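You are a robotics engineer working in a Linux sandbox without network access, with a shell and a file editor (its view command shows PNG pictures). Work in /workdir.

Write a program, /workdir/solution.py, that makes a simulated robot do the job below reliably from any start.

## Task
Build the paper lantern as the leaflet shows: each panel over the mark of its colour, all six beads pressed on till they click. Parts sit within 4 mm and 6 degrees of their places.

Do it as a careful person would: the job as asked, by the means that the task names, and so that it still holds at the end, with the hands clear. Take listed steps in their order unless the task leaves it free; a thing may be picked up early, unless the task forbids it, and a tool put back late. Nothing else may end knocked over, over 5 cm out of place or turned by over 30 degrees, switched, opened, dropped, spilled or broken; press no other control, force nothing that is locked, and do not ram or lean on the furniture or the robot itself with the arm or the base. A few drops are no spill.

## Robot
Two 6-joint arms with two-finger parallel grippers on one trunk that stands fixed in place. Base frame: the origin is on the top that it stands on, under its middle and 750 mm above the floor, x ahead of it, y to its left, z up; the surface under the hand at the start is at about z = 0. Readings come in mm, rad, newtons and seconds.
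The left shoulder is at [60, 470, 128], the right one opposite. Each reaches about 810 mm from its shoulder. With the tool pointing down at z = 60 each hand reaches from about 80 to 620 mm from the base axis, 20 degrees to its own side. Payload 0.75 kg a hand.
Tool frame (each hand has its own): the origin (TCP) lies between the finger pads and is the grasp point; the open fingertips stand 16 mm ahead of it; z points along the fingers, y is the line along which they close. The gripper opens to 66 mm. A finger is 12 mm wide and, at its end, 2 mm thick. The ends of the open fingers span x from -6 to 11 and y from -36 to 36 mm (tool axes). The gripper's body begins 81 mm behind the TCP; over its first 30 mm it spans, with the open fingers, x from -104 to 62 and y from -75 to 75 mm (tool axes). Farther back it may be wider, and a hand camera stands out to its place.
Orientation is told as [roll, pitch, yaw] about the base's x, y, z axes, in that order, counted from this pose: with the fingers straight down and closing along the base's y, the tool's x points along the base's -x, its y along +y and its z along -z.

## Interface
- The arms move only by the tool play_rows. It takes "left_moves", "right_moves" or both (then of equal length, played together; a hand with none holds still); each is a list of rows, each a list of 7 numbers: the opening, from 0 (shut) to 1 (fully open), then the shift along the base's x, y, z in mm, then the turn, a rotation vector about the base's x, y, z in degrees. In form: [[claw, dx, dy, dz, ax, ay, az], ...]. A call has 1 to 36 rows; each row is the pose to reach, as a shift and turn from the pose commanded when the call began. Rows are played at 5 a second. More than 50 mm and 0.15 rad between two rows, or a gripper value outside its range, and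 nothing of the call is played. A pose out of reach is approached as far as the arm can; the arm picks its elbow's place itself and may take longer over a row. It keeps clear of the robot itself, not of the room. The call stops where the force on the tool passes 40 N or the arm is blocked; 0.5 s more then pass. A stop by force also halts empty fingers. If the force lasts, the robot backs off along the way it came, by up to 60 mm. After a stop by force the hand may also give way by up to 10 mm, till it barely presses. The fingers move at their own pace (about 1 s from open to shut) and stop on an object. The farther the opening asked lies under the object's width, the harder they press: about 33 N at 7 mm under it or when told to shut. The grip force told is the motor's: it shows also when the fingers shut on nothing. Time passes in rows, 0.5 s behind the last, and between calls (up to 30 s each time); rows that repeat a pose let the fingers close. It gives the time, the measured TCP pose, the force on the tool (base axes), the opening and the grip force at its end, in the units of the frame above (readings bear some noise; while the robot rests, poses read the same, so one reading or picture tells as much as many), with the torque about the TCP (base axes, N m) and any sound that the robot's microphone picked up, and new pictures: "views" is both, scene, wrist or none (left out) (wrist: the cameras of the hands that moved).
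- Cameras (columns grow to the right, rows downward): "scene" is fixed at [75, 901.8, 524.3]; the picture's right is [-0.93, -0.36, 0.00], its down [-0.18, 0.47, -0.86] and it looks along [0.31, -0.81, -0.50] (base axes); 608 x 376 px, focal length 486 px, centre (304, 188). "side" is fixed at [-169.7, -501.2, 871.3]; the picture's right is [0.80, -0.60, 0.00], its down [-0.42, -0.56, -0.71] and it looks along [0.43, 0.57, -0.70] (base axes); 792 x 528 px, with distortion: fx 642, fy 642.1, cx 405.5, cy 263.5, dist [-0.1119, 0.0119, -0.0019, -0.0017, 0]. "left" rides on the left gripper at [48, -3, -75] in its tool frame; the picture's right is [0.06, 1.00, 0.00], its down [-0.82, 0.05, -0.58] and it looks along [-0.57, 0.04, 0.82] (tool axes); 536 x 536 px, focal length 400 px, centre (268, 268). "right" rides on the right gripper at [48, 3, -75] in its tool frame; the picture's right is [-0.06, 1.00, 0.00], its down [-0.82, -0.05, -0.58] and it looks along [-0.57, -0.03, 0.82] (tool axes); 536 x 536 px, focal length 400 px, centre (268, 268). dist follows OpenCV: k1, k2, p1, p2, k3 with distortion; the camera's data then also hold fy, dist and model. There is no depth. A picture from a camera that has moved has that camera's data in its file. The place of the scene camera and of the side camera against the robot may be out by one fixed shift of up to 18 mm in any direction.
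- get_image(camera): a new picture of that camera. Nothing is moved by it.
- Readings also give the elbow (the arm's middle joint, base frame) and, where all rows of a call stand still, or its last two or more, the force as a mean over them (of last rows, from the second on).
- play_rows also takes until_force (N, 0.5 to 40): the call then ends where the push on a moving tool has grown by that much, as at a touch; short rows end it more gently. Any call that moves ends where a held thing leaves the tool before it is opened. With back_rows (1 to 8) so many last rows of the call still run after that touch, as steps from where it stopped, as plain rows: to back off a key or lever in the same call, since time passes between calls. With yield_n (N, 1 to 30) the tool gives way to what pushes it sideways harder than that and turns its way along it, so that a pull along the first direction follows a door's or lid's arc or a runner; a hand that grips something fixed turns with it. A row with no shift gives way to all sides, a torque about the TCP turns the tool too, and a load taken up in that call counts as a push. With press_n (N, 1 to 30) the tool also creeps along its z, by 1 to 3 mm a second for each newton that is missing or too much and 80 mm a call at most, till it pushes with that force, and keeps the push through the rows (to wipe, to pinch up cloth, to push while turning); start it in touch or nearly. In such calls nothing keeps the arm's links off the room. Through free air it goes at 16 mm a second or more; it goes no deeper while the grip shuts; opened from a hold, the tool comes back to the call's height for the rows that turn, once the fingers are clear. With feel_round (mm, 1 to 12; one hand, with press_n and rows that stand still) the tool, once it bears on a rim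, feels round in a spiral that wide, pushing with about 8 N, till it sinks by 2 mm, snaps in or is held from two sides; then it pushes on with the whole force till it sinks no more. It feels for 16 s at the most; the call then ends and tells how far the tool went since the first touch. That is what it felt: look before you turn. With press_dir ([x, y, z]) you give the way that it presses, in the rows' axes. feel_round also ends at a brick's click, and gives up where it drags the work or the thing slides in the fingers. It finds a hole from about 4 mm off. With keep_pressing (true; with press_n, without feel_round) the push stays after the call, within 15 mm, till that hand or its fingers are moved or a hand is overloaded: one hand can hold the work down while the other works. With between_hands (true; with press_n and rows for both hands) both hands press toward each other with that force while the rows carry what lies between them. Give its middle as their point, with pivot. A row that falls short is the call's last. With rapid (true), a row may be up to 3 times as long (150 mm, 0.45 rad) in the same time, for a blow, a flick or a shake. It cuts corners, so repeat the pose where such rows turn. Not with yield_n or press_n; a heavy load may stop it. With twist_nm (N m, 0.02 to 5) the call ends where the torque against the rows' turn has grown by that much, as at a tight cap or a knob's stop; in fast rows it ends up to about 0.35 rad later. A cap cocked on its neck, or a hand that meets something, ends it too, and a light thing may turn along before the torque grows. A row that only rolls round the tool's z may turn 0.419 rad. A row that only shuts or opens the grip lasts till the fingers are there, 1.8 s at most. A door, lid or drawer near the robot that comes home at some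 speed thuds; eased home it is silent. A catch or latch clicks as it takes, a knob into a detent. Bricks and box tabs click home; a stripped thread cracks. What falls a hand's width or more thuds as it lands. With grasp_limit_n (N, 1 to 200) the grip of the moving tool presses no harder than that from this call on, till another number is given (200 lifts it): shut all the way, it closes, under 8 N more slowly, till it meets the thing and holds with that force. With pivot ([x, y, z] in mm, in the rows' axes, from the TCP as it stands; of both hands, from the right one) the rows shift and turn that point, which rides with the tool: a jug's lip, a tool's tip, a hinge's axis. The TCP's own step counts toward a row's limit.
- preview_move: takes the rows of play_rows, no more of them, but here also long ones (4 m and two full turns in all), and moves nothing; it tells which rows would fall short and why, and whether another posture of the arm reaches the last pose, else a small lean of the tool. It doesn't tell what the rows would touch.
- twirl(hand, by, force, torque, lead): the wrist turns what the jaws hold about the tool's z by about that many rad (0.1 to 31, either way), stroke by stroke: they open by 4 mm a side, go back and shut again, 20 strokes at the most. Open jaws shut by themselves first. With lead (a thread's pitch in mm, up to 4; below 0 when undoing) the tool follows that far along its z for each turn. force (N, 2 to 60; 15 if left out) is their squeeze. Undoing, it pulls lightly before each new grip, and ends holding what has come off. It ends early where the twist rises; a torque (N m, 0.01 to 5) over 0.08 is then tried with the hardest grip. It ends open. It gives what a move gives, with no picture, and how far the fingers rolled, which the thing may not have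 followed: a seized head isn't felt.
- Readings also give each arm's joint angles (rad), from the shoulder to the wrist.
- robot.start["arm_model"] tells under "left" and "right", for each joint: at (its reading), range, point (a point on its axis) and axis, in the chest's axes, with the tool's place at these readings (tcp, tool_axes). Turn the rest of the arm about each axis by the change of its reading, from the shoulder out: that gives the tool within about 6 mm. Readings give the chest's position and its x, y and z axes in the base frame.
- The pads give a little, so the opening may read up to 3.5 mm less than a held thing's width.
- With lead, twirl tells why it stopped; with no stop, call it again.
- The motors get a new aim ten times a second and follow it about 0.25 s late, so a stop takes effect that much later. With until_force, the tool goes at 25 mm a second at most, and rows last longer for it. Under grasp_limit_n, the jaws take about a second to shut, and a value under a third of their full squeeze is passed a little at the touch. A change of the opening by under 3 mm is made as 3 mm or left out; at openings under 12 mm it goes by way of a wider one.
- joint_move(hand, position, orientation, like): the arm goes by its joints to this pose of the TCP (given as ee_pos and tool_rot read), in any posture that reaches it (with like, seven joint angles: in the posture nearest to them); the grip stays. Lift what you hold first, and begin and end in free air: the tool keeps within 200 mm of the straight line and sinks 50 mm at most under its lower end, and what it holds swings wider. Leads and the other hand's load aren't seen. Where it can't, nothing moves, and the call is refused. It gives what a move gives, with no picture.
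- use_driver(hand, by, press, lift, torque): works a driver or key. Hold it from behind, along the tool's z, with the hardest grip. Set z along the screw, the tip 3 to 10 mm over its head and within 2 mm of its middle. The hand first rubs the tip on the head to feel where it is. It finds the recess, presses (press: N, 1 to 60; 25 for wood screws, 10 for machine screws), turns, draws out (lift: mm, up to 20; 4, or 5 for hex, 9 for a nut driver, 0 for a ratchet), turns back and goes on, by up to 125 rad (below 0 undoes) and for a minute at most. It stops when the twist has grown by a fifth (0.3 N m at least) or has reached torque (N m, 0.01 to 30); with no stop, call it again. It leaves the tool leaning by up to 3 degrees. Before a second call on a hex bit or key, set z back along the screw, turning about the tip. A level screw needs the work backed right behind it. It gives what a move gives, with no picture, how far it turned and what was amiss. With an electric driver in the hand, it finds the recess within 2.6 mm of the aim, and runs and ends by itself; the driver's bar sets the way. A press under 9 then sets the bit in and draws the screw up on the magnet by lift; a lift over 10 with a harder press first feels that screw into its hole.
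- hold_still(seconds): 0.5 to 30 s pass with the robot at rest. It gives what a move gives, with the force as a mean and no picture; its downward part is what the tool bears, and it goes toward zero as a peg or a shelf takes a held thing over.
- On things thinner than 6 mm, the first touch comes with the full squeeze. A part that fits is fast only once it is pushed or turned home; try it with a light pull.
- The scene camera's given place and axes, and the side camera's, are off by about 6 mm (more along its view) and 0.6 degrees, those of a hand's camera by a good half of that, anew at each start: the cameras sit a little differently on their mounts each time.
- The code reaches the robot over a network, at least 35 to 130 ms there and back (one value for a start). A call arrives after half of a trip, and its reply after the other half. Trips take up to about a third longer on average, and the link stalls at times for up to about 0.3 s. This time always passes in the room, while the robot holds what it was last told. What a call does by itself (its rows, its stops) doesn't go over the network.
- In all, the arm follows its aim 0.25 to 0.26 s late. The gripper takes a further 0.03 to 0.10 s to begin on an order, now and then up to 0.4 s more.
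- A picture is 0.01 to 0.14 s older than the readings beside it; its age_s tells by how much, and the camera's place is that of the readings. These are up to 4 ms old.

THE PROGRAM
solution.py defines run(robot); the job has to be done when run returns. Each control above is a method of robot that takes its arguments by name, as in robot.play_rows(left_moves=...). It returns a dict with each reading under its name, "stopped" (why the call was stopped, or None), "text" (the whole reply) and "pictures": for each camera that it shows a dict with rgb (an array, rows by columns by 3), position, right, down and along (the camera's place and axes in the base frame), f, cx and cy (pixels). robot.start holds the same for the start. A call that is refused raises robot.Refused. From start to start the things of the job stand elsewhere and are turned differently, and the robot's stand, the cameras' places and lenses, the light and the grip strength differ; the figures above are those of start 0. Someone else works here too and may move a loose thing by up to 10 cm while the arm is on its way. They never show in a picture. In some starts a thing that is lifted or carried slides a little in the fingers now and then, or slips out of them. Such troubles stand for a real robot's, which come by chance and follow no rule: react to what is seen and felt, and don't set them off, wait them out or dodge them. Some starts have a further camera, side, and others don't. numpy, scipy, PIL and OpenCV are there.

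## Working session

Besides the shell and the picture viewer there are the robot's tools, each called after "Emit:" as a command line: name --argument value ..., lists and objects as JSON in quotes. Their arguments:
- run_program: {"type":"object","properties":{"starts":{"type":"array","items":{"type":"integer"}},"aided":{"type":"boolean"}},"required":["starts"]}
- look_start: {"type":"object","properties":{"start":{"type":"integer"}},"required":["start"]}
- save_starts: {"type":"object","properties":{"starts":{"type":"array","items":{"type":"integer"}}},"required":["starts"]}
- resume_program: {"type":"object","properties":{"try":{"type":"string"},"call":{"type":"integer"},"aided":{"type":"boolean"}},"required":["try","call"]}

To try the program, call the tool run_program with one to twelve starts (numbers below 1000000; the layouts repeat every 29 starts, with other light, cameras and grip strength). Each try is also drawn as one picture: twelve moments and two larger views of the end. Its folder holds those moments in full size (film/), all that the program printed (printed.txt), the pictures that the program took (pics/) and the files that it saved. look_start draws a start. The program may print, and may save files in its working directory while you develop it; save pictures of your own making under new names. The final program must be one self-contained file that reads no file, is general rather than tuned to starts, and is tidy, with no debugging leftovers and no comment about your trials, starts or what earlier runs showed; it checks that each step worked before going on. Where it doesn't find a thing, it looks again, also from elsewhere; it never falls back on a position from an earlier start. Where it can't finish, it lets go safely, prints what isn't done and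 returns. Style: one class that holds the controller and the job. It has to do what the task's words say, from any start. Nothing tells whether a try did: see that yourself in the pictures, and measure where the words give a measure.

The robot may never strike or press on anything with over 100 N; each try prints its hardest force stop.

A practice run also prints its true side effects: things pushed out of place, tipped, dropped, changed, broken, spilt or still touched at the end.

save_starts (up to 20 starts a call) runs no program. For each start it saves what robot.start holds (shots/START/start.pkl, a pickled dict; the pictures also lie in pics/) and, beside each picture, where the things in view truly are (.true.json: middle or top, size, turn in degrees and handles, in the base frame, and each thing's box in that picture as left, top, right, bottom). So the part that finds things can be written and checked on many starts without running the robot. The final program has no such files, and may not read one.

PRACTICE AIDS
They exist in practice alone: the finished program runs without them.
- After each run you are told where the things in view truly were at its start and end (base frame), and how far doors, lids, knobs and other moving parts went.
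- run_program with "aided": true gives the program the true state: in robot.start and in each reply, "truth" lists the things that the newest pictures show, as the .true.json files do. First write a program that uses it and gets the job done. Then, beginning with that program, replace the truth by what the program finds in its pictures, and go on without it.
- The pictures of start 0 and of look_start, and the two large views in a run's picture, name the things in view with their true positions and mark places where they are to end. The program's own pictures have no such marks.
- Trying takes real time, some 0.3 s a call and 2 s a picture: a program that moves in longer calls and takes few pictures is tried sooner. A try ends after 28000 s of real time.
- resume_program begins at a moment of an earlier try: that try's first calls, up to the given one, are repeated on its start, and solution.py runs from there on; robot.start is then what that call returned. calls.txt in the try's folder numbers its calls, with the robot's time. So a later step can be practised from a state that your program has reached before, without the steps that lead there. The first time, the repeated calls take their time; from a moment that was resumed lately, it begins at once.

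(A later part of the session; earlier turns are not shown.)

View /workdir/v/a.png

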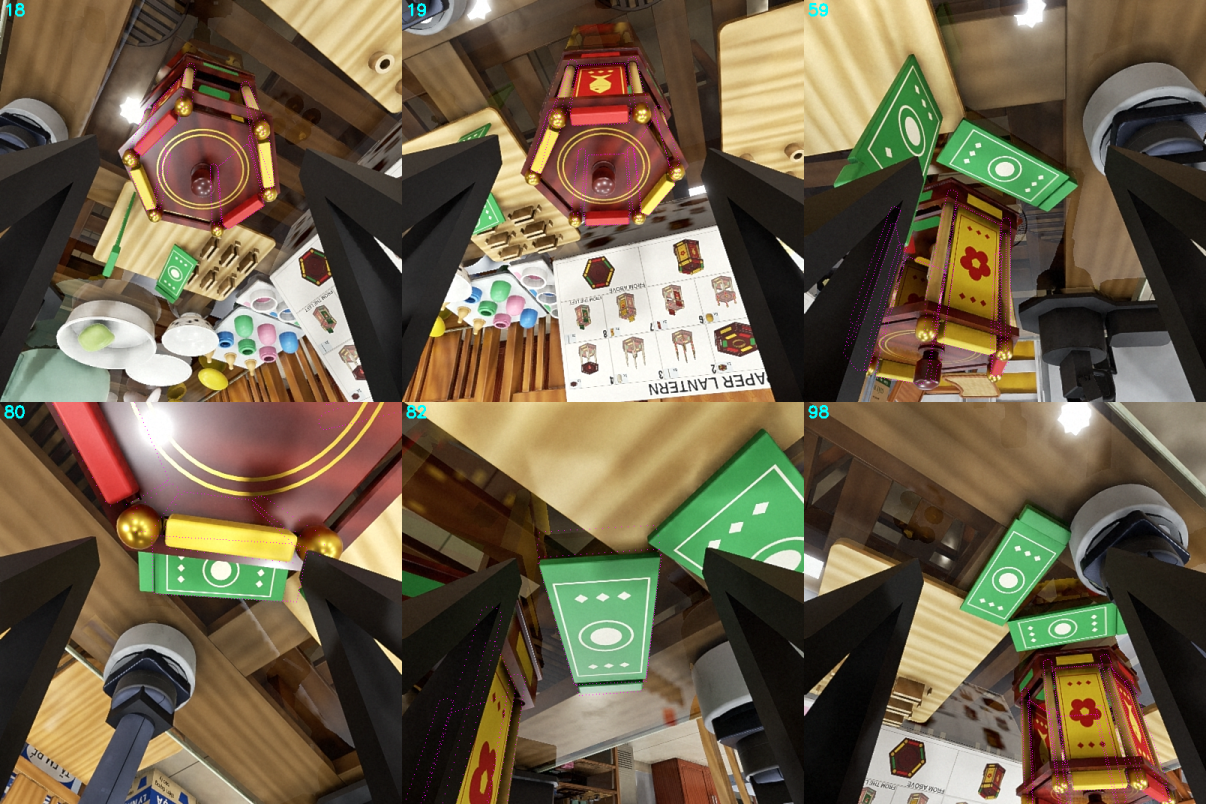

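```bash
cd /workdir && ls && wc -l src/*.py
```

```text
__pycache__
aimerr.py
build.py
cal1.py
cal2.py
cal3.py
dev.py
devrun.py
e30.py
e31.py
e32.py
e33.py
e34.py
e35.py
e36.py
e37.py
e38.py
e39.py
e40.py
e41.py
ed.py
fake.py
lantern.py
lg.sh
o1.txt
o2.txt
pics
runs
shots
solution.py
src
src_v1
src_v2
src_v3
src_v4
src_v5
start0
t1.py
t10.py
t11.py
t2.py
t20.py
t21.py
t22.py
t23.py
t24.py
t25.py
t26.py
t27.py
t28.py
t29.py
t3.py
t30.py
t31.py
t32.py
t33.py
t34.py
t35.py
t36.py
t37.py
t38.py
t39.py
t4.py
t40.py
t5.py
t6.py
t7.py
t8.py
t9.py
tr.py
v
wrapper.py
   245 src/a_head.py
   457 src/b_vision.py
   540 src/c_control.py
   200 src/d_find.py
   277 src/e_hand.py
   303 src/f_job.py
     4 src/z_tail.py
  2026 total
```

```bash
cd /workdir && cat src/a_head.py src/b_vision.py
```

```text
"""Builds the paper lantern: posts, candle, roof, beads, then the red, yellow and green panels."""
import functools
import itertools
import re
from types import SimpleNamespace as Record

import cv2
import numpy as np
from scipy.sparse.csgraph import dijkstra
from scipy.spatial import ConvexHull
from scipy.spatial.distance import cdist
from scipy.spatial.transform import Rotation

JOINTS = [0, 1, 3, 4, 5, 6]
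UP = np.array([0.0, 0.0, 1.0])
OPENING = 66.0
BAND = np.array([4.0, 10.0, 8.0, 3.5, 3.5, 4.0]) / 1000    # half the dead band of each joint, rad
SAG = np.array([6.0, 20.0, 28.0, 8.0, 16.0, 8.0]) / 1000    # the most that each joint hangs off its command, rad
REACH = np.array([400.0, 450.0, 400.0, 200.0, 250.0, 120.0])    # about how far each joint swings the hand, mm / rad
STIFFNESS = np.array([43.0, 265.0, 227.0, 10.4, 37.0, 10.4]) * 1000    # of each joint, N mm / rad
FINGER = np.array([(7.5, -0.5, 17), (7.5, 3.5, 17), (-7, -0.5, 17), (19, 22, -30), (17, 70, -45),
                   (-15, 70, -55), (-33, 4, -55)])    # what hides the hand camera's view
AREAS = {"left": (250, 900), "middle": (20, 250), "right": (-900, 20)}    # strips of the table, by y

# The kit, in mm. A part's frame has its origin under its middle; a hexagon has a corner on x.
BASE_TOP = 32.0
POST_CIRCLE = 82.0
SLOT_APOTHEM = 71.0
ROOF_THICK = 8.0
BOARD_TOP = 8.0
HOLE_FLOOR = 8.0
POST_SHOULDER = 143.5

# For each kind: its width in the grip, the fingers' gap around it, how far the hand may be off as it grips, the height
# of its middle, the height over its seat at which the seat takes it, and that up to which the way down is narrow.
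KINDS = {"post": Record(width=12.0, spread=34.0, play=8.0, middle=82.0, engage=24.0, above=44.0),
         "candle": Record(width=37.8, spread=54.0, play=6.0, middle=24.0, engage=8.0, above=90.0),
         "roof": Record(width=26.0, spread=48.0, play=9.0, middle=8.0, engage=20.5, above=45.0),
         "bead": Record(width=17.8, spread=27.0, play=5.0, middle=9.0, engage=12.5, above=40.0),
         "panel": Record(width=12.0, spread=26.0, play=6.0, middle=76.0, engage=138.0, above=0.0)}
TAB_ENDS = Record(width=56.0, spread=OPENING, play=8.0)    # two more ways to pinch a panel
EDGE = Record(width=5.0, spread=26.0, play=8.0)
ALL_ROUND = np.radians(np.arange(0, 360, 15))

# Colour weights that are higher inside a feature than around it.
TINT = {"red": (1.0, -0.6, -0.4), "yellow": (0.3, 0.7, -0.8), "green": (-0.6, 1.0, -0.2),
        "gold": (0.55, 0.1, -1.0), "dark": (-0.4, -0.3, -0.3), "any": (0.0, 0.0, 0.0)}
# The hue, how far it may be off, and the least saturation.
HUES = {"bead": (40, 20, 0.55), "red": (5, 18, 0.55), "yellow": (46, 14, 0.6), "green": (120, 45, 0.2)}


# ---------------------------------------------------------------- geometry

def pose(rot=None, pos=(0, 0, 0)):
    out = np.eye(4)
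    out[:3, 3] = pos
    if rot is not None:
        out[:3, :3] = rot
    return out


def rotation(vector):
    return cv2.Rodrigues(np.asarray(vector, float))[0]


def rotvec(rot):
    return Rotation.from_matrix(rot[:3, :3]).as_rotvec()


def yawed(angle, pos=(0, 0, 0)):
    return pose(rotation(UP * angle), pos)


def yaw_of(frame):
    return np.arctan2(frame[1, 0], frame[0, 0])


def inverse(frame):
    return pose(frame[:3, :3].T, -frame[:3, :3].T @ frame[:3, 3])


def apply(frame, points):
    return np.asarray(points, float) @ frame[:3, :3].T + frame[:3, 3]


def shifted(frame, shift):
    return pose(frame[:3, :3], frame[:3, 3] + shift)


def raised(frame, height):
    return shifted(frame, UP * height)


def backed(frame, distance):
    """The tool's pose drawn back along its fingers."""
    return shifted(frame, -distance * frame[:3, 2])


def nudged(frame, step):
    """The frame turned about its own origin by step[:3] and shifted by step[3:]."""
    return pose(rotation(step[:3]) @ frame[:3, :3], frame[:3, 3] + step[3:])


def gap(start, end):
    """The step that nudges start into end."""
    return np.r_[rotvec(end[:3, :3] @ start[:3, :3].T), end[:3, 3] - start[:3, 3]]


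def apart(first, second):
    return np.linalg.norm(first[:3, 3] - second[:3, 3])


def unit(vectors):
    return vectors / np.maximum(np.linalg.norm(vectors, axis=-1, keepdims=True), 1e-9)


def wrap(angle, period=2 * np.pi):
    return (angle + period / 2) % period - period / 2


def level(angle):
    return np.array([np.cos(angle), np.sin(angle), 0.0])


def tool_pose(pos, heading, lean=0.0, roll=0.0):
    """Fingers down, then leaning out along the heading; at roll 0 the camera is behind them."""
    rot = rotation(UP * heading) @ rotation([0, -lean, 0]) @ np.diag([-1.0, 1.0, -1.0])
    return pose(rot @ rotation(UP * roll), pos)


def pointing(axis, pos):
    """The frame at pos with its z along the axis and its y level."""
    return yawed(np.arctan2(axis[1], axis[0]), pos) @ pose(rotation((0, np.arccos(np.clip(axis[2], -1, 1)), 0)))


def all_round(frame):
    """The frame turned to all sides about the z axis that it is given in."""
    return [yawed(turn) @ frame for turn in ALL_ROUND]


def tilt_of(frame):
    return np.degrees(np.arccos(np.clip(frame[2, 2], -1, 1)))


def lever(point, origin):
    """Maps a (turn, shift) step about origin to the same step about point."""
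    out = np.eye(6)
    out[3:, :3] = np.cross(np.eye(3), point - origin).T
    return out


# ---------------------------------------------------------------- shapes
# A shape is a list of convex pieces, each a cloud of points in the part's frame.

def turned(*profile):
    """A solid of revolution with these (radius, height) corners."""
    spokes = np.array([level(a) for a in np.arange(48) * np.pi / 24])
    return np.vstack([radius * spokes + height * UP for radius, height in profile])


def block(half_x, half_y, low, high):
    return np.array(list(itertools.product((-half_x, half_x), (-half_y, half_y), (low, high))), float)


def hexagon(apothem, low, high):
    return np.array([apothem / np.cos(np.pi / 6) * level(k * np.pi / 3) + z * UP
                     for k in range(6) for z in (low, high)])


SHAPES = {
    "base": [hexagon(85, 0, BASE_TOP), turned((24.2, BASE_TOP), (24.2, 40))],
    "post": [turned((4.2, 0), (6, 2), (6, 143.5)), turned((3, 143.5), (3, 160), (1.2, 164))],
    "cup": [turned((11, 0), (11, 20))],
    "candle": [turned((18, 0), (19, 0.9), (19.1, 48.1), (18.2, 49.6)),
               turned((2.1, 46), (4, 52.4), (3.8, 57.8), (0.7, 68))],
    "roof": [hexagon(84.8, 0, ROOF_THICK), turned((13, 20), (13, 39), (8, 44))],
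    "bead": [turned((7.5, 0), (8.6, 2.4), (8.9, 6), (8.9, 9), (8.7, 12.2), (7.5, 15.2), (5.5, 17.2), (3, 18.5),
                    (0.5, 19))],
    "panel": [block(2.5, 30.5, 0, 138), block(6, 28, 138, 152)],
    "rack": [block(9, 36, 0, 25)],
    "board": [block(155, 110, 0, BOARD_TOP)],
    "foot": [turned((105, 0), (105, 12)), turned((68, 12), (68, 90)), turned((55, 90), (55, 190))],
    "pole": [turned((50, -200), (50, 400))]}
LOOSE = (1.0, 1.0, 1.0, 99, 99, 99)


def distance(shape, frame, points):
    """How far each point is from the round or boxed bounds of the shape's pieces."""
    local, nearest = apply(inverse(frame), points), np.inf
    for piece in shape:
        low, high = piece.min(0), piece.max(0)
        outside = np.maximum(local - high, low - local)
        if len(piece) > 8:
            outside[..., 0] = np.linalg.norm(local[..., :2], axis=-1) - high[0]
            outside = outside[..., ::2]
        nearest = np.minimum(nearest, np.linalg.norm(np.maximum(outside, 0), axis=-1)
                             + np.minimum(outside.max(-1), 0))
    return nearest


@functools.lru_cache
def hand_balls(opening):
    """Balls (x, y, z, radius) in the tool frame that fill the hand."""
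    balls = [(52, 0, -80, 15), (30, 0, -82, 12), (-40, 0, -122, 20), (-64, 0, -117, 26), (-83, 0, -110, 26)]
    balls += [(0, 0, z, 31) for z in range(-110, -215, -25)]
    balls += [(x, y, -80, 13) for x in (-6, 6) for y in np.linspace(-64, 64, 9)]
    for z, half_width, thick in ((14.5, 6.5, 3), (10, 8, 5), (4, 10, 7.5), (-4, 13, 11), (-15, 17, 16),
                                 (-28, 22, 21), (-43, 28, 26), (-58, 22, 22)):
        radius = thick / 2
        balls += [(k * (half_width - radius), side * (opening / 2 + radius), z, radius)
                  for k in (-1, 0, 1) for side in (-1, 1)]
    return np.array(balls, float)


def placed_balls(balls, frame):
    return np.c_[apply(frame, balls[:, :3]), balls[:, 3]]


def skin(shape):
    """Small balls all over a shape."""
    points = np.vstack([np.linspace(first, second, int(np.linalg.norm(second - first) / 12) + 2)
                        for piece in shape
                        for first, second in itertools.combinations(piece[::6 if len(piece) > 12 else 1], 2)])
    cells = np.unique(np.floor(points / 13), axis=0, return_index=True)[1]
    return np.c_[points[cells], np.full(len(cells), 1.0)]


SKINS = {kind: skin(SHAPES[kind]) for kind in ("post", "candle", "roof", "bead", "panel")}
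PLANES = {kind: [np.unique(ConvexHull(piece[::4 if len(piece) > 12 else 1]).equations.round(3), axis=0)
                 for piece in shape] for kind, shape in SHAPES.items()}
BOUNDS = {kind: (UP * shape[-1][:, 2].max() / 2,
                 np.linalg.norm(np.vstack(shape) - UP * shape[-1][:, 2].max() / 2, axis=1).max() + 1)
          for kind, shape in SHAPES.items()}


def covered(kind, frame, eye, points):
    """Which points a part hides from an eye."""
    eye, points = apply(inverse(frame), eye), apply(inverse(frame), points)
    rays = points - eye - 2.5 * unit(points - eye)
    hidden = np.zeros(len(points), bool)
    for planes in PLANES[kind]:
        rate = rays @ planes[:, :3].T + 1e-9
        cross = (0.6 - planes[:, 3] - planes[:, :3] @ eye) / rate
        hidden |= np.where(rate < 0, cross, 0).max(1) < np.where(rate > 0, cross, 1).min(1).clip(max=1)
    return hidden

# ---------------------------------------------------------------- edge models
# A model is an array with one row a point: place, outward normal, normal of its face, tint.

def edge_points(places, outward, face, tint):
    places = np.asarray(places, float)
    return np.hstack([places] + [np.broadcast_to(part, places.shape)
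                                 for part in (outward, face, TINT[tint])])


def placed(model, frame):
    rot = frame[:3, :3].T
    return np.hstack([apply(frame, model[:, :3]), model[:, 3:6] @ rot, model[:, 6:9] @ rot,
                      model[:, 9:]])


def circle_edge(centre, radius, count, tint, outward=1, face=UP):
    spokes = np.array([level(a) for a in np.arange(count) * 2 * np.pi / count])
    return edge_points(centre + radius * spokes, outward * spokes, face, tint)


def box_edge(centre, along, across, corner, tint, spacing=5.0):
    """The outline of a rectangle with the two half sides given, leaving out its corners."""
    face = unit(np.cross(along, across))
    sides = []
    for side, other in ((along, across), (across, along)):
        half = max(np.linalg.norm(side) - corner, 0.0)
        steps = np.linspace(-half, half, int(2 * half / spacing) + 2)[:, None] * unit(np.array(side))
        for sign in (1, -1):
            out = sign * np.array(other, float)
            sides.append(edge_points(centre + steps + out, unit(out), face, tint))
    return np.vstack(sides)


def hexagon_edge(height):
    rim = [(84.9, y, height) for y in np.linspace(-42, 42, 12)]
    return edge_points(rim, (1, 0, 0), UP, "any")


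def outline(shape, eye, spacing=3.0, tint="any"):
    """The model of the outline that a shape shows to an eye."""
    ahead = unit(shape[0].mean(0) - eye)
    across = np.linalg.svd(ahead[None])[2][1:]

    def flat(points):
        return (1000 * (points - eye) @ across.T / ((points - eye) @ ahead)[:, None]).astype(np.float32)

    rims = [piece[cv2.convexHull(flat(piece), returnPoints=False)[:, 0]] for piece in shape]
    parts = []
    for k, rim in enumerate(rims):
        sides = np.roll(rim, -1, axis=0) - rim
        ends = np.cumsum(np.linalg.norm(np.cross(sides, unit(rim - eye)), axis=1) + 1e-9)
        steps = np.arange(spacing / 2, ends[-1], spacing)
        side = np.searchsorted(ends, steps)
        share = 1 - (ends[side] - steps) / np.diff(np.r_[0, ends])[side]
        places = rim[side] + sides[side] * share[:, None]
        face = unit(eye - places)
        outward = unit(np.cross(sides[side], face))
        outward *= np.sign(((places - rim.mean(0)) * outward).sum(1))[:, None]
        shown = np.ones(len(places), bool)
        for other in rims[:k] + rims[k + 1:]:
            shown &= ~within(flat(other), flat(places + 0.5 * outward))
        parts.append(edge_points(places, outward, face, tint)[shown])
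    return np.vstack(parts)


def within(polygon, points, margin=0.0):
    """Which points lie in a convex polygon, or within the margin of it."""
    sides = np.roll(polygon, -1, axis=0) - polygon
    inward = unit(sides[:, ::-1] * (1, -1))
    inward *= np.sign(((polygon.mean(0) - polygon) * inward).sum(1))[:, None]
    return (points @ inward.T - (polygon * inward).sum(1) >= -margin).all(1)


def post_model(eye):
    """The outlines of the post and its pin, densest at their ends."""
    body, pin = outline(SHAPES["post"], eye, 0.7), outline(SHAPES["post"][1:], eye, 0.7)
    model = np.vstack([body[body[:, 2] < 143.6], pin[(pin[:, 2] > 144) | (eye[2] > 150)]])
    at_end = np.abs(model[:, 2:3] - (0, POST_SHOULDER, 162)).min(1) < 2.5
    return np.vstack([model[at_end | (np.arange(len(model)) % 5 == 0)], circle_edge(164 * UP, 1.3, 10, "any")])


def bead_model(eye):
    return outline(SHAPES["bead"], eye, 1.0, "gold")


def candle_model(eye):
    flame = outline(SHAPES["candle"][1:], eye, 1.5, "gold")
    return np.vstack([outline(SHAPES["candle"][:1], eye, 2.5), flame[(flame[:, 2] > 50) | (eye[2] > 90)],
                      circle_edge(49.6 * UP, 15.8, 30, "dark")])


def panel_model(colour, eye):
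    """The outline, the top of the tab and the frame that is printed on the faces."""
    ink = "green" if colour == "red" else "red"
    face = (np.sign(eye[0]) * 2.5, 0, 69.5)
    frame = [box_edge(face, (0, np.sign(eye[0]) * (26 + side), 0), (0, 0, 55 + side), 3, ink, 6) for side in (1, -1)]
    frame[1][:, 3:6] *= -1
    return np.vstack([outline(SHAPES["panel"], eye, 4), box_edge(151.8 * UP, (5.8, 0, 0), (0, 27.8, 0), 2, "any", 3),
                      *frame])


def side_angle(side):
    return np.pi / 6 + side * np.pi / 3


def base_marks(colours):
    return np.vstack([placed(box_edge((53, 0, BASE_TOP), (8.15, 0, 0), (0, 22.2, 0), 5, colour),
                             yawed(side_angle(side))) for side, colour in enumerate(colours)])


@functools.lru_cache
def base_model(colours):
    parts = [base_marks(colours), circle_edge((0, 0, 39.6), 24.2, 36, "yellow")]
    for side, colour in enumerate(colours):
        wall = [box_edge((85.2, 0, 19.8), (0, 25.3, 0), (0, 0, 7.45), 3, colour),
                box_edge((72.3, 0, BASE_TOP), (5.55, 0, 0), (0, 31.25, 0), 4, "dark", 7),
< truncated lines 363-446 >
... (slope * np.exp(-0.5 * (steps / reach) ** 2))[:, 1:-1].argmax(1) + 1
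    before, peak, after = (slope[np.arange(len(best)), best + k] for k in (-1, 0, 1))
    offset = steps[best] + 0.5 * np.clip(0.5 * (before - after)
                                         / np.minimum(before - 2 * peak + after, -1e-6), -1, 1)
    return points, normal, offset, (peak > 4) & (peak >= before) & (peak >= after)


def fit_pose(views, shape, frame, reaches, slack, hidden=None, about=None):
    """Fits a part's pose to the edges in the views, each of which may be a little off the others.

    slack says how far each of turn and shift may be from the pose given (about another frame, if given);
    hidden(view, points) marks covered points. Gives the pose, how many points were looked for, how many
    and what share of them fit, and the information."""
    first, drifts = frame, np.zeros((len(views), 2))
    play = [0.5 * view["f"] / np.linalg.norm(view["cam"][:3, 3] - frame[:3, 3]) for view in views]
    prior = np.diag(1 / np.square(np.r_[slack, np.repeat(play, 2) * (1 if len(views) > 1 else 1e-3)]))
    if about is not None:
        change = np.kron(np.eye(2), about[:3, :3].T) @ lever(about[:3, 3], frame[:3, 3])
        prior[:6, :6] = change.T @ prior[:6, :6] @ change
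    for reach in reaches:
        rows, offsets, looked = [], [], 0
        for k, view in enumerate(views):
            model = seen_from(view, shape, frame)
            if hidden:
                model = model[~hidden(view, model[:, :3])]
            points, normal, offset, found = find_edges({**view, "middle": view["middle"] + drifts[k]},
                                                       model, reach)
            looked += len(points)
            points, normal = points[found], normal[found]
            local = apply(inverse(view["cam"]), points)
            pull = np.c_[normal, -(normal * local[:, :2]).sum(1) / local[:, 2]] * view["f"] / local[:, 2:]
            pull = pull @ view["cam"][:3, :3].T
            rows.append(np.c_[np.cross(points - frame[:3, 3], pull), pull,
                              np.kron(np.eye(len(views))[k], normal)])
            offsets.append(offset[found])
        rows, offsets, step = np.vstack(rows), np.concatenate(offsets), np.zeros(len(prior))
        for scale in (reach, reach / 2, reach / 4, reach / 5, reach / 5):
            weight = 1 / (1 + ((offsets - rows @ step) / scale) ** 2) / max(1.0, reach / 2) ** 2
            information = rows.T @ (rows * weight[:, None])
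            step = np.linalg.solve(information + prior, rows.T @ (weight * offsets)
                                   - prior @ np.r_[gap(first, frame), drifts.ravel()])
        frame, drifts = nudged(frame, step[:6]), drifts + step[6:].reshape(-1, 2)
    good = np.exp(-np.square((offsets - rows @ step) / max(0.9, 0.7 * np.mean(play)))).sum()
    return Record(frame=frame, looked=looked, good=good, share=good / max(looked, 1), information=information[:6, :6])


def edge_maps(view):
    """For eight directions, how surely an edge runs across that direction near each pixel."""
    if "edges" not in view:
        dx, dy = (cv2.Sobel(view["soft"], -1, *order, scale=1 / 8) for order in ((1, 0), (0, 1)))
        maps = []
        for x, y, _ in map(level, np.arange(8) * np.pi / 8):
            rise = np.linalg.norm(x * dx + y * dy, axis=2) - 2 * np.linalg.norm(y * dx - x * dy, axis=2)
            maps.append(cv2.dilate(np.clip(rise / 10, 0, 1).astype(np.float32), np.ones((3, 3))))
        view["edges"] = np.where(view["free"] > 0, np.array(maps), np.nan)
    return view["edges"]


def seen_from(view, shape, frame):
    """The model in its place; shape is a model, or gives one for an eye in the part's frame."""
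    return placed(shape(apply(inverse(frame), view["cam"][:3, 3])) if callable(shape) else shape, frame)


def match(views, shape, frame, shifts):
    """How well the views show a model's edges at each of these small shifts from a pose."""
    scores = []
    for view in views:
        model = seen_from(view, shape, frame)
        points = model[:, :3]
        along = project(view, points + 0.1 * np.cross(model[:, 6:9], model[:, 3:6])) - project(view, points)
        bins = np.round(np.arctan2(along[:, 0], -along[:, 1]) * 8 / np.pi).astype(int) % 8
        maps = edge_maps(view)
        pixels = np.clip(project(view, points + shifts[:, None]) + 0.5, 0, maps.shape[1] - 1).astype(int)
        found = maps[bins, pixels[..., 1], pixels[..., 0]]
        scores.append((np.nansum(found, 1), np.isfinite(found).sum(1), np.full(len(shifts), len(points))))
    total, seen, count = np.sum(scores, 0)
    return total / np.maximum(seen, 0.6 * count)


def scan(views, shape, frame, extent, step=2.0):
    """The poses within the (x, y) extent of a pose at which a shape matches, the best first."""
    tile = np.arange(-20, 20, step)
    tile = np.array([(x, y, 0) for x in tile for y in tile])
    found = []
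    for x, y in itertools.product(*(np.arange(-reach + 20, reach + 20, 40) for reach in extent)):
        middle = shifted(frame, (x, y, 0))
        scores = match(views, shape, middle, tile)
        for _ in range(2):
            best = scores.argmax()
            found.append((scores[best], shifted(middle, tile[best])))
            scores[np.linalg.norm(tile - tile[best], axis=1) < 14] = 0
    return sorted(found, key=lambda item: -item[0])


def colour_masks(view):
    hue, saturation, value = cv2.split(cv2.cvtColor(view["soft"] / 255, cv2.COLOR_RGB2HSV))
    return {"yellow": (hue > 42) & (hue < 75) & (saturation > 0.3) & (value > 0.55),
            "green": (hue > 100) & (hue < 175) & (saturation > 0.22) & (value > 0.3),
            "red": (np.abs(wrap(hue, 360)) < 16) & (saturation > 0.45) & (value > 0.55)}


def find_base(view):
    """Guesses at the base's pose and its marks' colours from patches of the marks' size."""
    patches = []
    for colour, mask in colour_masks(view).items():
        mask = cv2.morphologyEx(mask.astype(np.uint8), cv2.MORPH_OPEN, np.ones((3, 3)))
        for outline in cv2.findContours(mask, cv2.RETR_LIST, cv2.CHAIN_APPROX_NONE)[0]:
            flat = on_level(view, outline[:, 0], BASE_TOP)[:, :2].astype(np.float32)
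            centre, size, turn = cv2.minAreaRect(flat)
            if 30 < max(size) < 56 and 10 < min(size) < 24:
                patches.append((colour, np.array(centre), np.radians(turn + 90 * (size[0] > size[1]))))
    guesses = []
    for (_, centre, across), flip in itertools.product(patches, (0, np.pi)):
        marks = np.array([53 * level(across + flip + k * np.pi / 3)[:2] for k in range(6)])
        pairs = [(k, patch) for k in range(6) for patch in patches
                 if np.linalg.norm(centre - marks[0] + marks[k] - patch[1]) < 14]
        colours = {k % 3: patch[0] for k, patch in pairs}
        if len(set(colours.values())) == 2 and len(colours) == 2:
            colours[3 - sum(colours)] = ({"red", "yellow", "green"} - set(colours.values())).pop()
        if len(pairs) >= 3 and len(set(colours.values())) == 3:
            middle = np.mean([patch[1] - marks[k] for k, patch in pairs], 0)
            guesses.append((len(pairs), yawed(across + flip - np.pi / 6, (*middle, 0)),
                            tuple(colours[k % 3] for k in range(6))))
    return [guess[1:] for guess in sorted(guesses, key=lambda guess: -guess[0])[:3]]


def find_roof(view, middle, extent):
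    """Guesses at the roof's pose: its circles give the place, its slots the turn."""
    guesses = []
    for _, frame in scan([view], roof_circles()[::2], pose(None, middle), extent, 2.5)[:3]:
        turns = [frame @ yawed(angle) for angle in np.radians(np.arange(0, 60, 2))]
        guesses.append(max(turns, key=lambda turn: match([view], roof_model(), turn, np.zeros((1, 3)))[0]))
    return guesses


def find_panels(views, middle, extent):
    """Guesses at the poses and colours of upright panels, from the tops of their tabs."""
    top = box_edge(152 * UP, (6, 0, 0), (0, 28, 0), 2, "any", 6)
    found = [item for turn in np.radians(np.arange(0, 180, 5)) for item in scan(views, top, yawed(turn, middle), extent)]
    masks, guesses = [colour_masks(view) for view in views], []
    for _, frame in sorted((item for item in found if item[0] > 0.76), key=lambda item: -item[0]):
        places = apply(frame, [(0, y, 152) for y in range(-24, 25, 6)])
        shares = {colour: np.mean([sample(mask[colour].astype(np.float32), project(view, places)[None])
                                   for view, mask in zip(views, masks)]) for colour in masks[0]}
        colour = max(shares, key=shares.get)
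        if shares[colour] > 0.3 and all(apart(frame, guess[0]) > 8 for guess in guesses):
            guesses.append((frame, colour))
    return guesses


def bars(view):
    """How surely each pixel lies in a pale bar of a lying post's width with two sharp flanks."""
    grey, grid, best = view["soft"].mean(2), np.mgrid[-20:21, -20:21].T, 0
    layers = np.dstack([grey / 2, grey - cv2.GaussianBlur(grey, (0, 0), 2.5)])
    for x, y, _ in map(level, np.arange(24) * np.pi / 24):
        across, along = grid @ (x, y), grid @ (-y, x)
        kernel = across * np.exp(-across ** 2 / 1.5 - along ** 2 / 200)
        rise = cv2.filter2D(layers, -1, kernel / np.abs(kernel).sum())
        flanks = [cv2.dilate((side * rise).min(2), np.uint8((abs(side * across + 5.5) < 2.2) & (abs(along) < 0.8)))
                  for side in (1, -1)]
        best = np.maximum(best, np.minimum(*flanks))
    return np.clip((best - 1.8) / 2, 0, 1)


def likeness(view, kind):
    """How much each pixel has the white of the candle, a post's look, the gold of a bead or a panel's colour."""
    hue, saturation, value = cv2.split(cv2.cvtColor(view["soft"] / 255, cv2.COLOR_RGB2HSV))
    if kind == "candle":
        return np.clip((0.3 - saturation) / 0.12, 0, 1) * np.clip((value - 0.55) / 0.3, 0, 1)
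    if kind == "post":
        return cv2.dilate(bars(view) * ((abs(hue - 42) < 14) & (saturation > 0.15) & (value > 0.55)), np.ones((5, 5)))
    middle, off, least = HUES[kind]
    return (np.clip((saturation - least) / 0.25, 0, 1) * np.clip((value - 0.2) / 0.2, 0, 1)
            * (np.abs(wrap(hue - middle, 360)) < off)).astype(np.float32)


def spots(views, kind, middle, extent, radius, hidden):
    """Places level with middle that have the kind's colour over the radius and not around, the best first."""
    grid = np.stack(np.meshgrid(*(np.arange(-reach, reach, radius / 6) for reach in extent), [0]), -1)
    grid = grid[:, :, 0] + middle
    spread = np.hypot(*np.mgrid[-12:13, -12:13])
    scores = []
    for view in views:
        pixels = project(view, grid)
        shown = in_sight(view, pixels)
        shown[shown] = ~hidden(view, grid[shown])
        shown, means = shown.astype(np.float32), []
        for ring in (spread < 5.5, (spread > 8.5) & (spread < 12)):
            total, weight = (cv2.filter2D(layer, -1, (ring / ring.sum()).astype(np.float32))
                             for layer in (sample(likeness(view, kind), pixels) * shown, shown))
            means.append(np.where(weight > 0.5, total / np.maximum(weight, 0.5), np.nan))
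        scores.append(means[0] - means[1])
    score = np.nansum(scores, 0) / (np.isfinite(scores).sum(0) + 0.3)
    peaks = (score == cv2.dilate(score, np.ones((13, 13)))) & (score > 0.15)
    return sorted(zip(score[peaks], grid[peaks]), key=lambda spot: -spot[0])


def fallen_pose(views, part, middle, extent, hidden, random):
    """The pose of its middle at which a post or a panel, turned anyhow, best covers its colour, and how well."""
    half = part.shape[0].max(0) * (1, 1, 0) + KINDS[part.kind].middle * UP
    lines = np.r_[half[1] * np.array([-0.9, 0, 0.9]), -half[1] - 8, half[1] + 8]
    probes = np.array(list(itertools.product([0], lines, np.linspace(-1, 1, 11) * half[2])))
    inside = np.abs(probes[:, 1]) < half[1]
    images = []
    for view in views:
        image = cv2.morphologyEx(likeness(view, part.colour or part.kind), cv2.MORPH_CLOSE, np.ones((5, 5)))
        image = np.dstack([image, np.ones_like(image)]) * view["free"][..., None]
        pixels = np.argwhere(image[..., 0] > 0)
        places = on_level(view, pixels[:, ::-1], 28)
        image[tuple(pixels[hidden(view, places) | (places[:, 0] > 580)].T)] = 0
        images.append(cv2.GaussianBlur(image, (0, 0), 1.5))
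    middles = middle + random.uniform(-1, 1, (20000, 3)) * extent
    turns = Rotation.from_euler("ZYZ", random.normal(np.pi / 2, (9, 0.4, 9), (20000, 3)))
    for scale in np.geomspace(1, 0.04, 16):
        axes, scores, shares = turns.as_matrix(), 0, []
        for view, image in zip(views, images):
            found = sample(image, project(view, middles[:, None] + probes @ axes.transpose(0, 2, 1)))
            (colour, shown), beside = found[:, inside].mean(1).T, found[:, ~inside, 0].mean(1)
            away = view["cam"][:3, 3] - middles
            area = np.abs(away[:, None] @ axes)[:, 0] @ (1 / half) / np.linalg.norm(away, axis=1) ** 3
            scores += area * (colour - 0.7 * beside - 0.4 * (1 - scale) * shown)
            shares.append(colour - 0.7 * beside)
        best = np.argsort(-scores)[:60]
        result = pose(axes[best[0]], middles[best[0]]), np.mean(shares, 0)[best[0]]
        middles = np.maximum(np.repeat(middles[best], 40, 0) + scale * random.normal(0, 12, (2400, 3)), (0, -999, 3))
        turns = Rotation.from_rotvec(scale * random.normal(0, 0.2, (2400, 3))) * turns[np.repeat(best, 40)]
    return result


def hole_evidence(views, frame):
    """From -1 to 1: whether a bead's hole is dark in the views that should show it."""
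    votes = []
    for view in views:
        if unit(frame[:3, 3] - view["cam"][:3, 3]) @ frame[:3, 2] > 0.45:
            places = np.vstack([UP, circle_edge((0, 0, 0), 6, 12, "any")[:, :3]])
            red = sample(view["soft"], project(view, apply(frame, places))[None])[0, :, 0]
            votes.append(np.clip((0.55 - red[0] / np.median(red[1:])) / 0.15, -1, 1))
    return np.mean(votes) if votes else 0.0


def meeting(views, kind, spot, radius):
    """Where the lines of sight to a patch of the kind's colour near the spot meet."""
    normal = np.diag([1e-3, 1e-3, 0.03])
    pull = normal @ spot
    for view in views:
        found = spots([view], kind, spot, (4 * radius, 4 * radius), radius, lambda _, grid: grid[:, 2] < 0)
        for _, place in [item for item in found if np.linalg.norm(item[1] - spot) < 1.7 * radius][:1]:
            ray = unit(place - view["cam"][:3, 3])
            across = np.eye(3) - np.outer(ray, ray)
            normal, pull = normal + across, pull + across @ place
    return np.linalg.solve(normal, pull)


def tipped_axes(*tilts):
    """Up, and for each (tilt, count) so many directions all round at that tilt."""
    return [UP] + [np.cos(tilt) * UP + np.sin(tilt) * level(k * 2 * np.pi / count)
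                   for tilt, count in tilts for k in range(count)]
```

```bash
cd /workdir && sed -n 115,205p src/b_vision.py | head -5; echo ------; sed -n '/^def base_model/,/^def fit_pose/p' src/b_vision.py
```

```text
    for side, colour in enumerate(colours):
        wall = [box_edge((85.2, 0, 19.8), (0, 25.3, 0), (0, 0, 7.45), 3, colour),
                box_edge((72.3, 0, BASE_TOP), (5.55, 0, 0), (0, 31.25, 0), 4, "dark", 7),
                hexagon_edge(BASE_TOP)]
        parts.append(placed(np.vstack(wall), yawed(side_angle(side))))
------
def base_model(colours):
    parts = [base_marks(colours), circle_edge((0, 0, 39.6), 24.2, 36, "yellow")]
    for side, colour in enumerate(colours):
        wall = [box_edge((85.2, 0, 19.8), (0, 25.3, 0), (0, 0, 7.45), 3, colour),
                box_edge((72.3, 0, BASE_TOP), (5.55, 0, 0), (0, 31.25, 0), 4, "dark", 7),
                hexagon_edge(BASE_TOP)]
        parts.append(placed(np.vstack(wall), yawed(side_angle(side))))
        parts.append(circle_edge(POST_CIRCLE * level(side * np.pi / 3) + BASE_TOP * UP, 7.9, 16, "dark"))
    return np.vstack(parts)


def frame_model(colours, posts, eye):
    """The base with the posts that stand in it at these poses."""
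    shown = [placed(outline(SHAPES["post"], apply(inverse(post), eye), 5), post) for post in posts]
    return np.vstack([base_model(tuple(colours))] + [model[model[:, 2] > BASE_TOP + 2] for model in shown])


def roof_circles():
    return np.vstack([circle_edge(ROOF_THICK * UP, 53.7, 48, "yellow"),
                      circle_edge(ROOF_THICK * UP, 45.7, 48, "yellow", -1)])


def roof_model():
    parts = [roof_circles()]
    for side in range(6):
        wall = [box_edge((SLOT_APOTHEM, 0, ROOF_THICK), (4.35, 0, 0), (0, 31.3, 0), 3, "dark", 5),
                hexagon_edge(ROOF_THICK)]
        parts.append(placed(np.vstack(wall), yawed(side_angle(side))))
        parts.append(circle_edge(POST_CIRCLE * level(side * np.pi / 3) + ROOF_THICK * UP, 3.5, 8, "dark"))
    return np.vstack(parts)


MODELS = {"post": post_model, "candle": candle_model, "bead": bead_model, "roof": roof_model(),
          "board": box_edge(BOARD_TOP * UP, (155, 0, 0), (0, 110, 0), 14, "any", 8)}


# ---------------------------------------------------------------- pictures
# A view is a dict: rgb, soft (smoothed), cam (the camera's pose), f, middle (pixel), hand, q.

def project(view, points):
    local = apply(inverse(view["cam"]), points)
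    return local[..., :2] / np.maximum(local[..., 2:], 1e-3) * view["f"] + view["middle"]


def sight(view, pixels):
    """Unit lines of sight through these pixels."""
    flat = (np.asarray(pixels, float) - view["middle"]) / view["f"]
    return unit(np.concatenate([flat, np.ones_like(flat[..., :1])], -1) @ view["cam"][:3, :3].T)


def on_level(view, pixels, height):
    rays, eye = sight(view, pixels), view["cam"][:3, 3]
    return eye + rays * (height - eye[2]) / np.minimum(rays[..., 2:], -1e-3)


def sample(image, pixels):
    pixels = pixels.astype(np.float32)
    return cv2.remap(image, pixels[..., 0], pixels[..., 1], cv2.INTER_LINEAR,
                     borderMode=cv2.BORDER_REPLICATE)


def in_sight(view, pixels):
    """Which pixels lie in the picture and clear of the fingers."""
    columns, rows = np.moveaxis(np.clip(pixels + 0.5, 0, np.array(view["free"].shape[::-1]) - 1).astype(int), -1, 0)
    return view["free"][rows, columns] > 0


def find_edges(view, model, reach):
    """Looks across each visible model point for its edge, up to reach pixels away.

    Gives the points that were looked for, the edges' normals in the picture, how far along these
    the edges lie, and which were found."""
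    facing = (unit(view["cam"][:3, 3] - model[:, :3]) * model[:, 6:9]).sum(1) > 0.22
    model = model[facing & in_sight(view, project(view, model[:, :3]))]
    if not len(model):
        return np.zeros((0, 3)), np.zeros((0, 2)), np.zeros(0), np.zeros(0, bool)
    points, tint = model[:, :3], model[:, 9:]
    pixels = project(view, points)
    along = unit(project(view, points + 0.1 * np.cross(model[:, 6:9], model[:, 3:6])) - pixels)
    normal = along[:, ::-1] * (1, -1)
    normal *= np.sign(((project(view, points + 0.1 * model[:, 3:6]) - pixels) * normal).sum(1))[:, None]
    steps = np.arange(-reach - 1.5, reach + 1.6, 0.5)
    across = pixels[:, None] + steps[:, None] * normal[:, None]
    profile = sum(sample(view["soft"], across + k * along[:, None]) for k in (-1, 0, 1)) / 3
    change = profile[:, :-2] - profile[:, 2:]
    slope = np.where(tint.any(1)[:, None], (change * tint[:, None]).sum(2),
                     0.6 * np.linalg.norm(change, axis=2))
    steps = steps[1:-1]
    best = (slope * np.exp(-0.5 * (steps / reach) ** 2))[:, 1:-1].argmax(1) + 1
    before, peak, after = (slope[np.arange(len(best)), best + k] for k in (-1, 0, 1))
    offset = steps[best] + 0.5 * np.clip(0.5 * (before - after)
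                                         / np.minimum(before - 2 * peak + after, -1e-6), -1, 1)
    return points, normal, offset, (peak > 4) & (peak >= before) & (peak >= after)


def fit_pose(views, shape, frame, reaches, slack, hidden=None, about=None):
```

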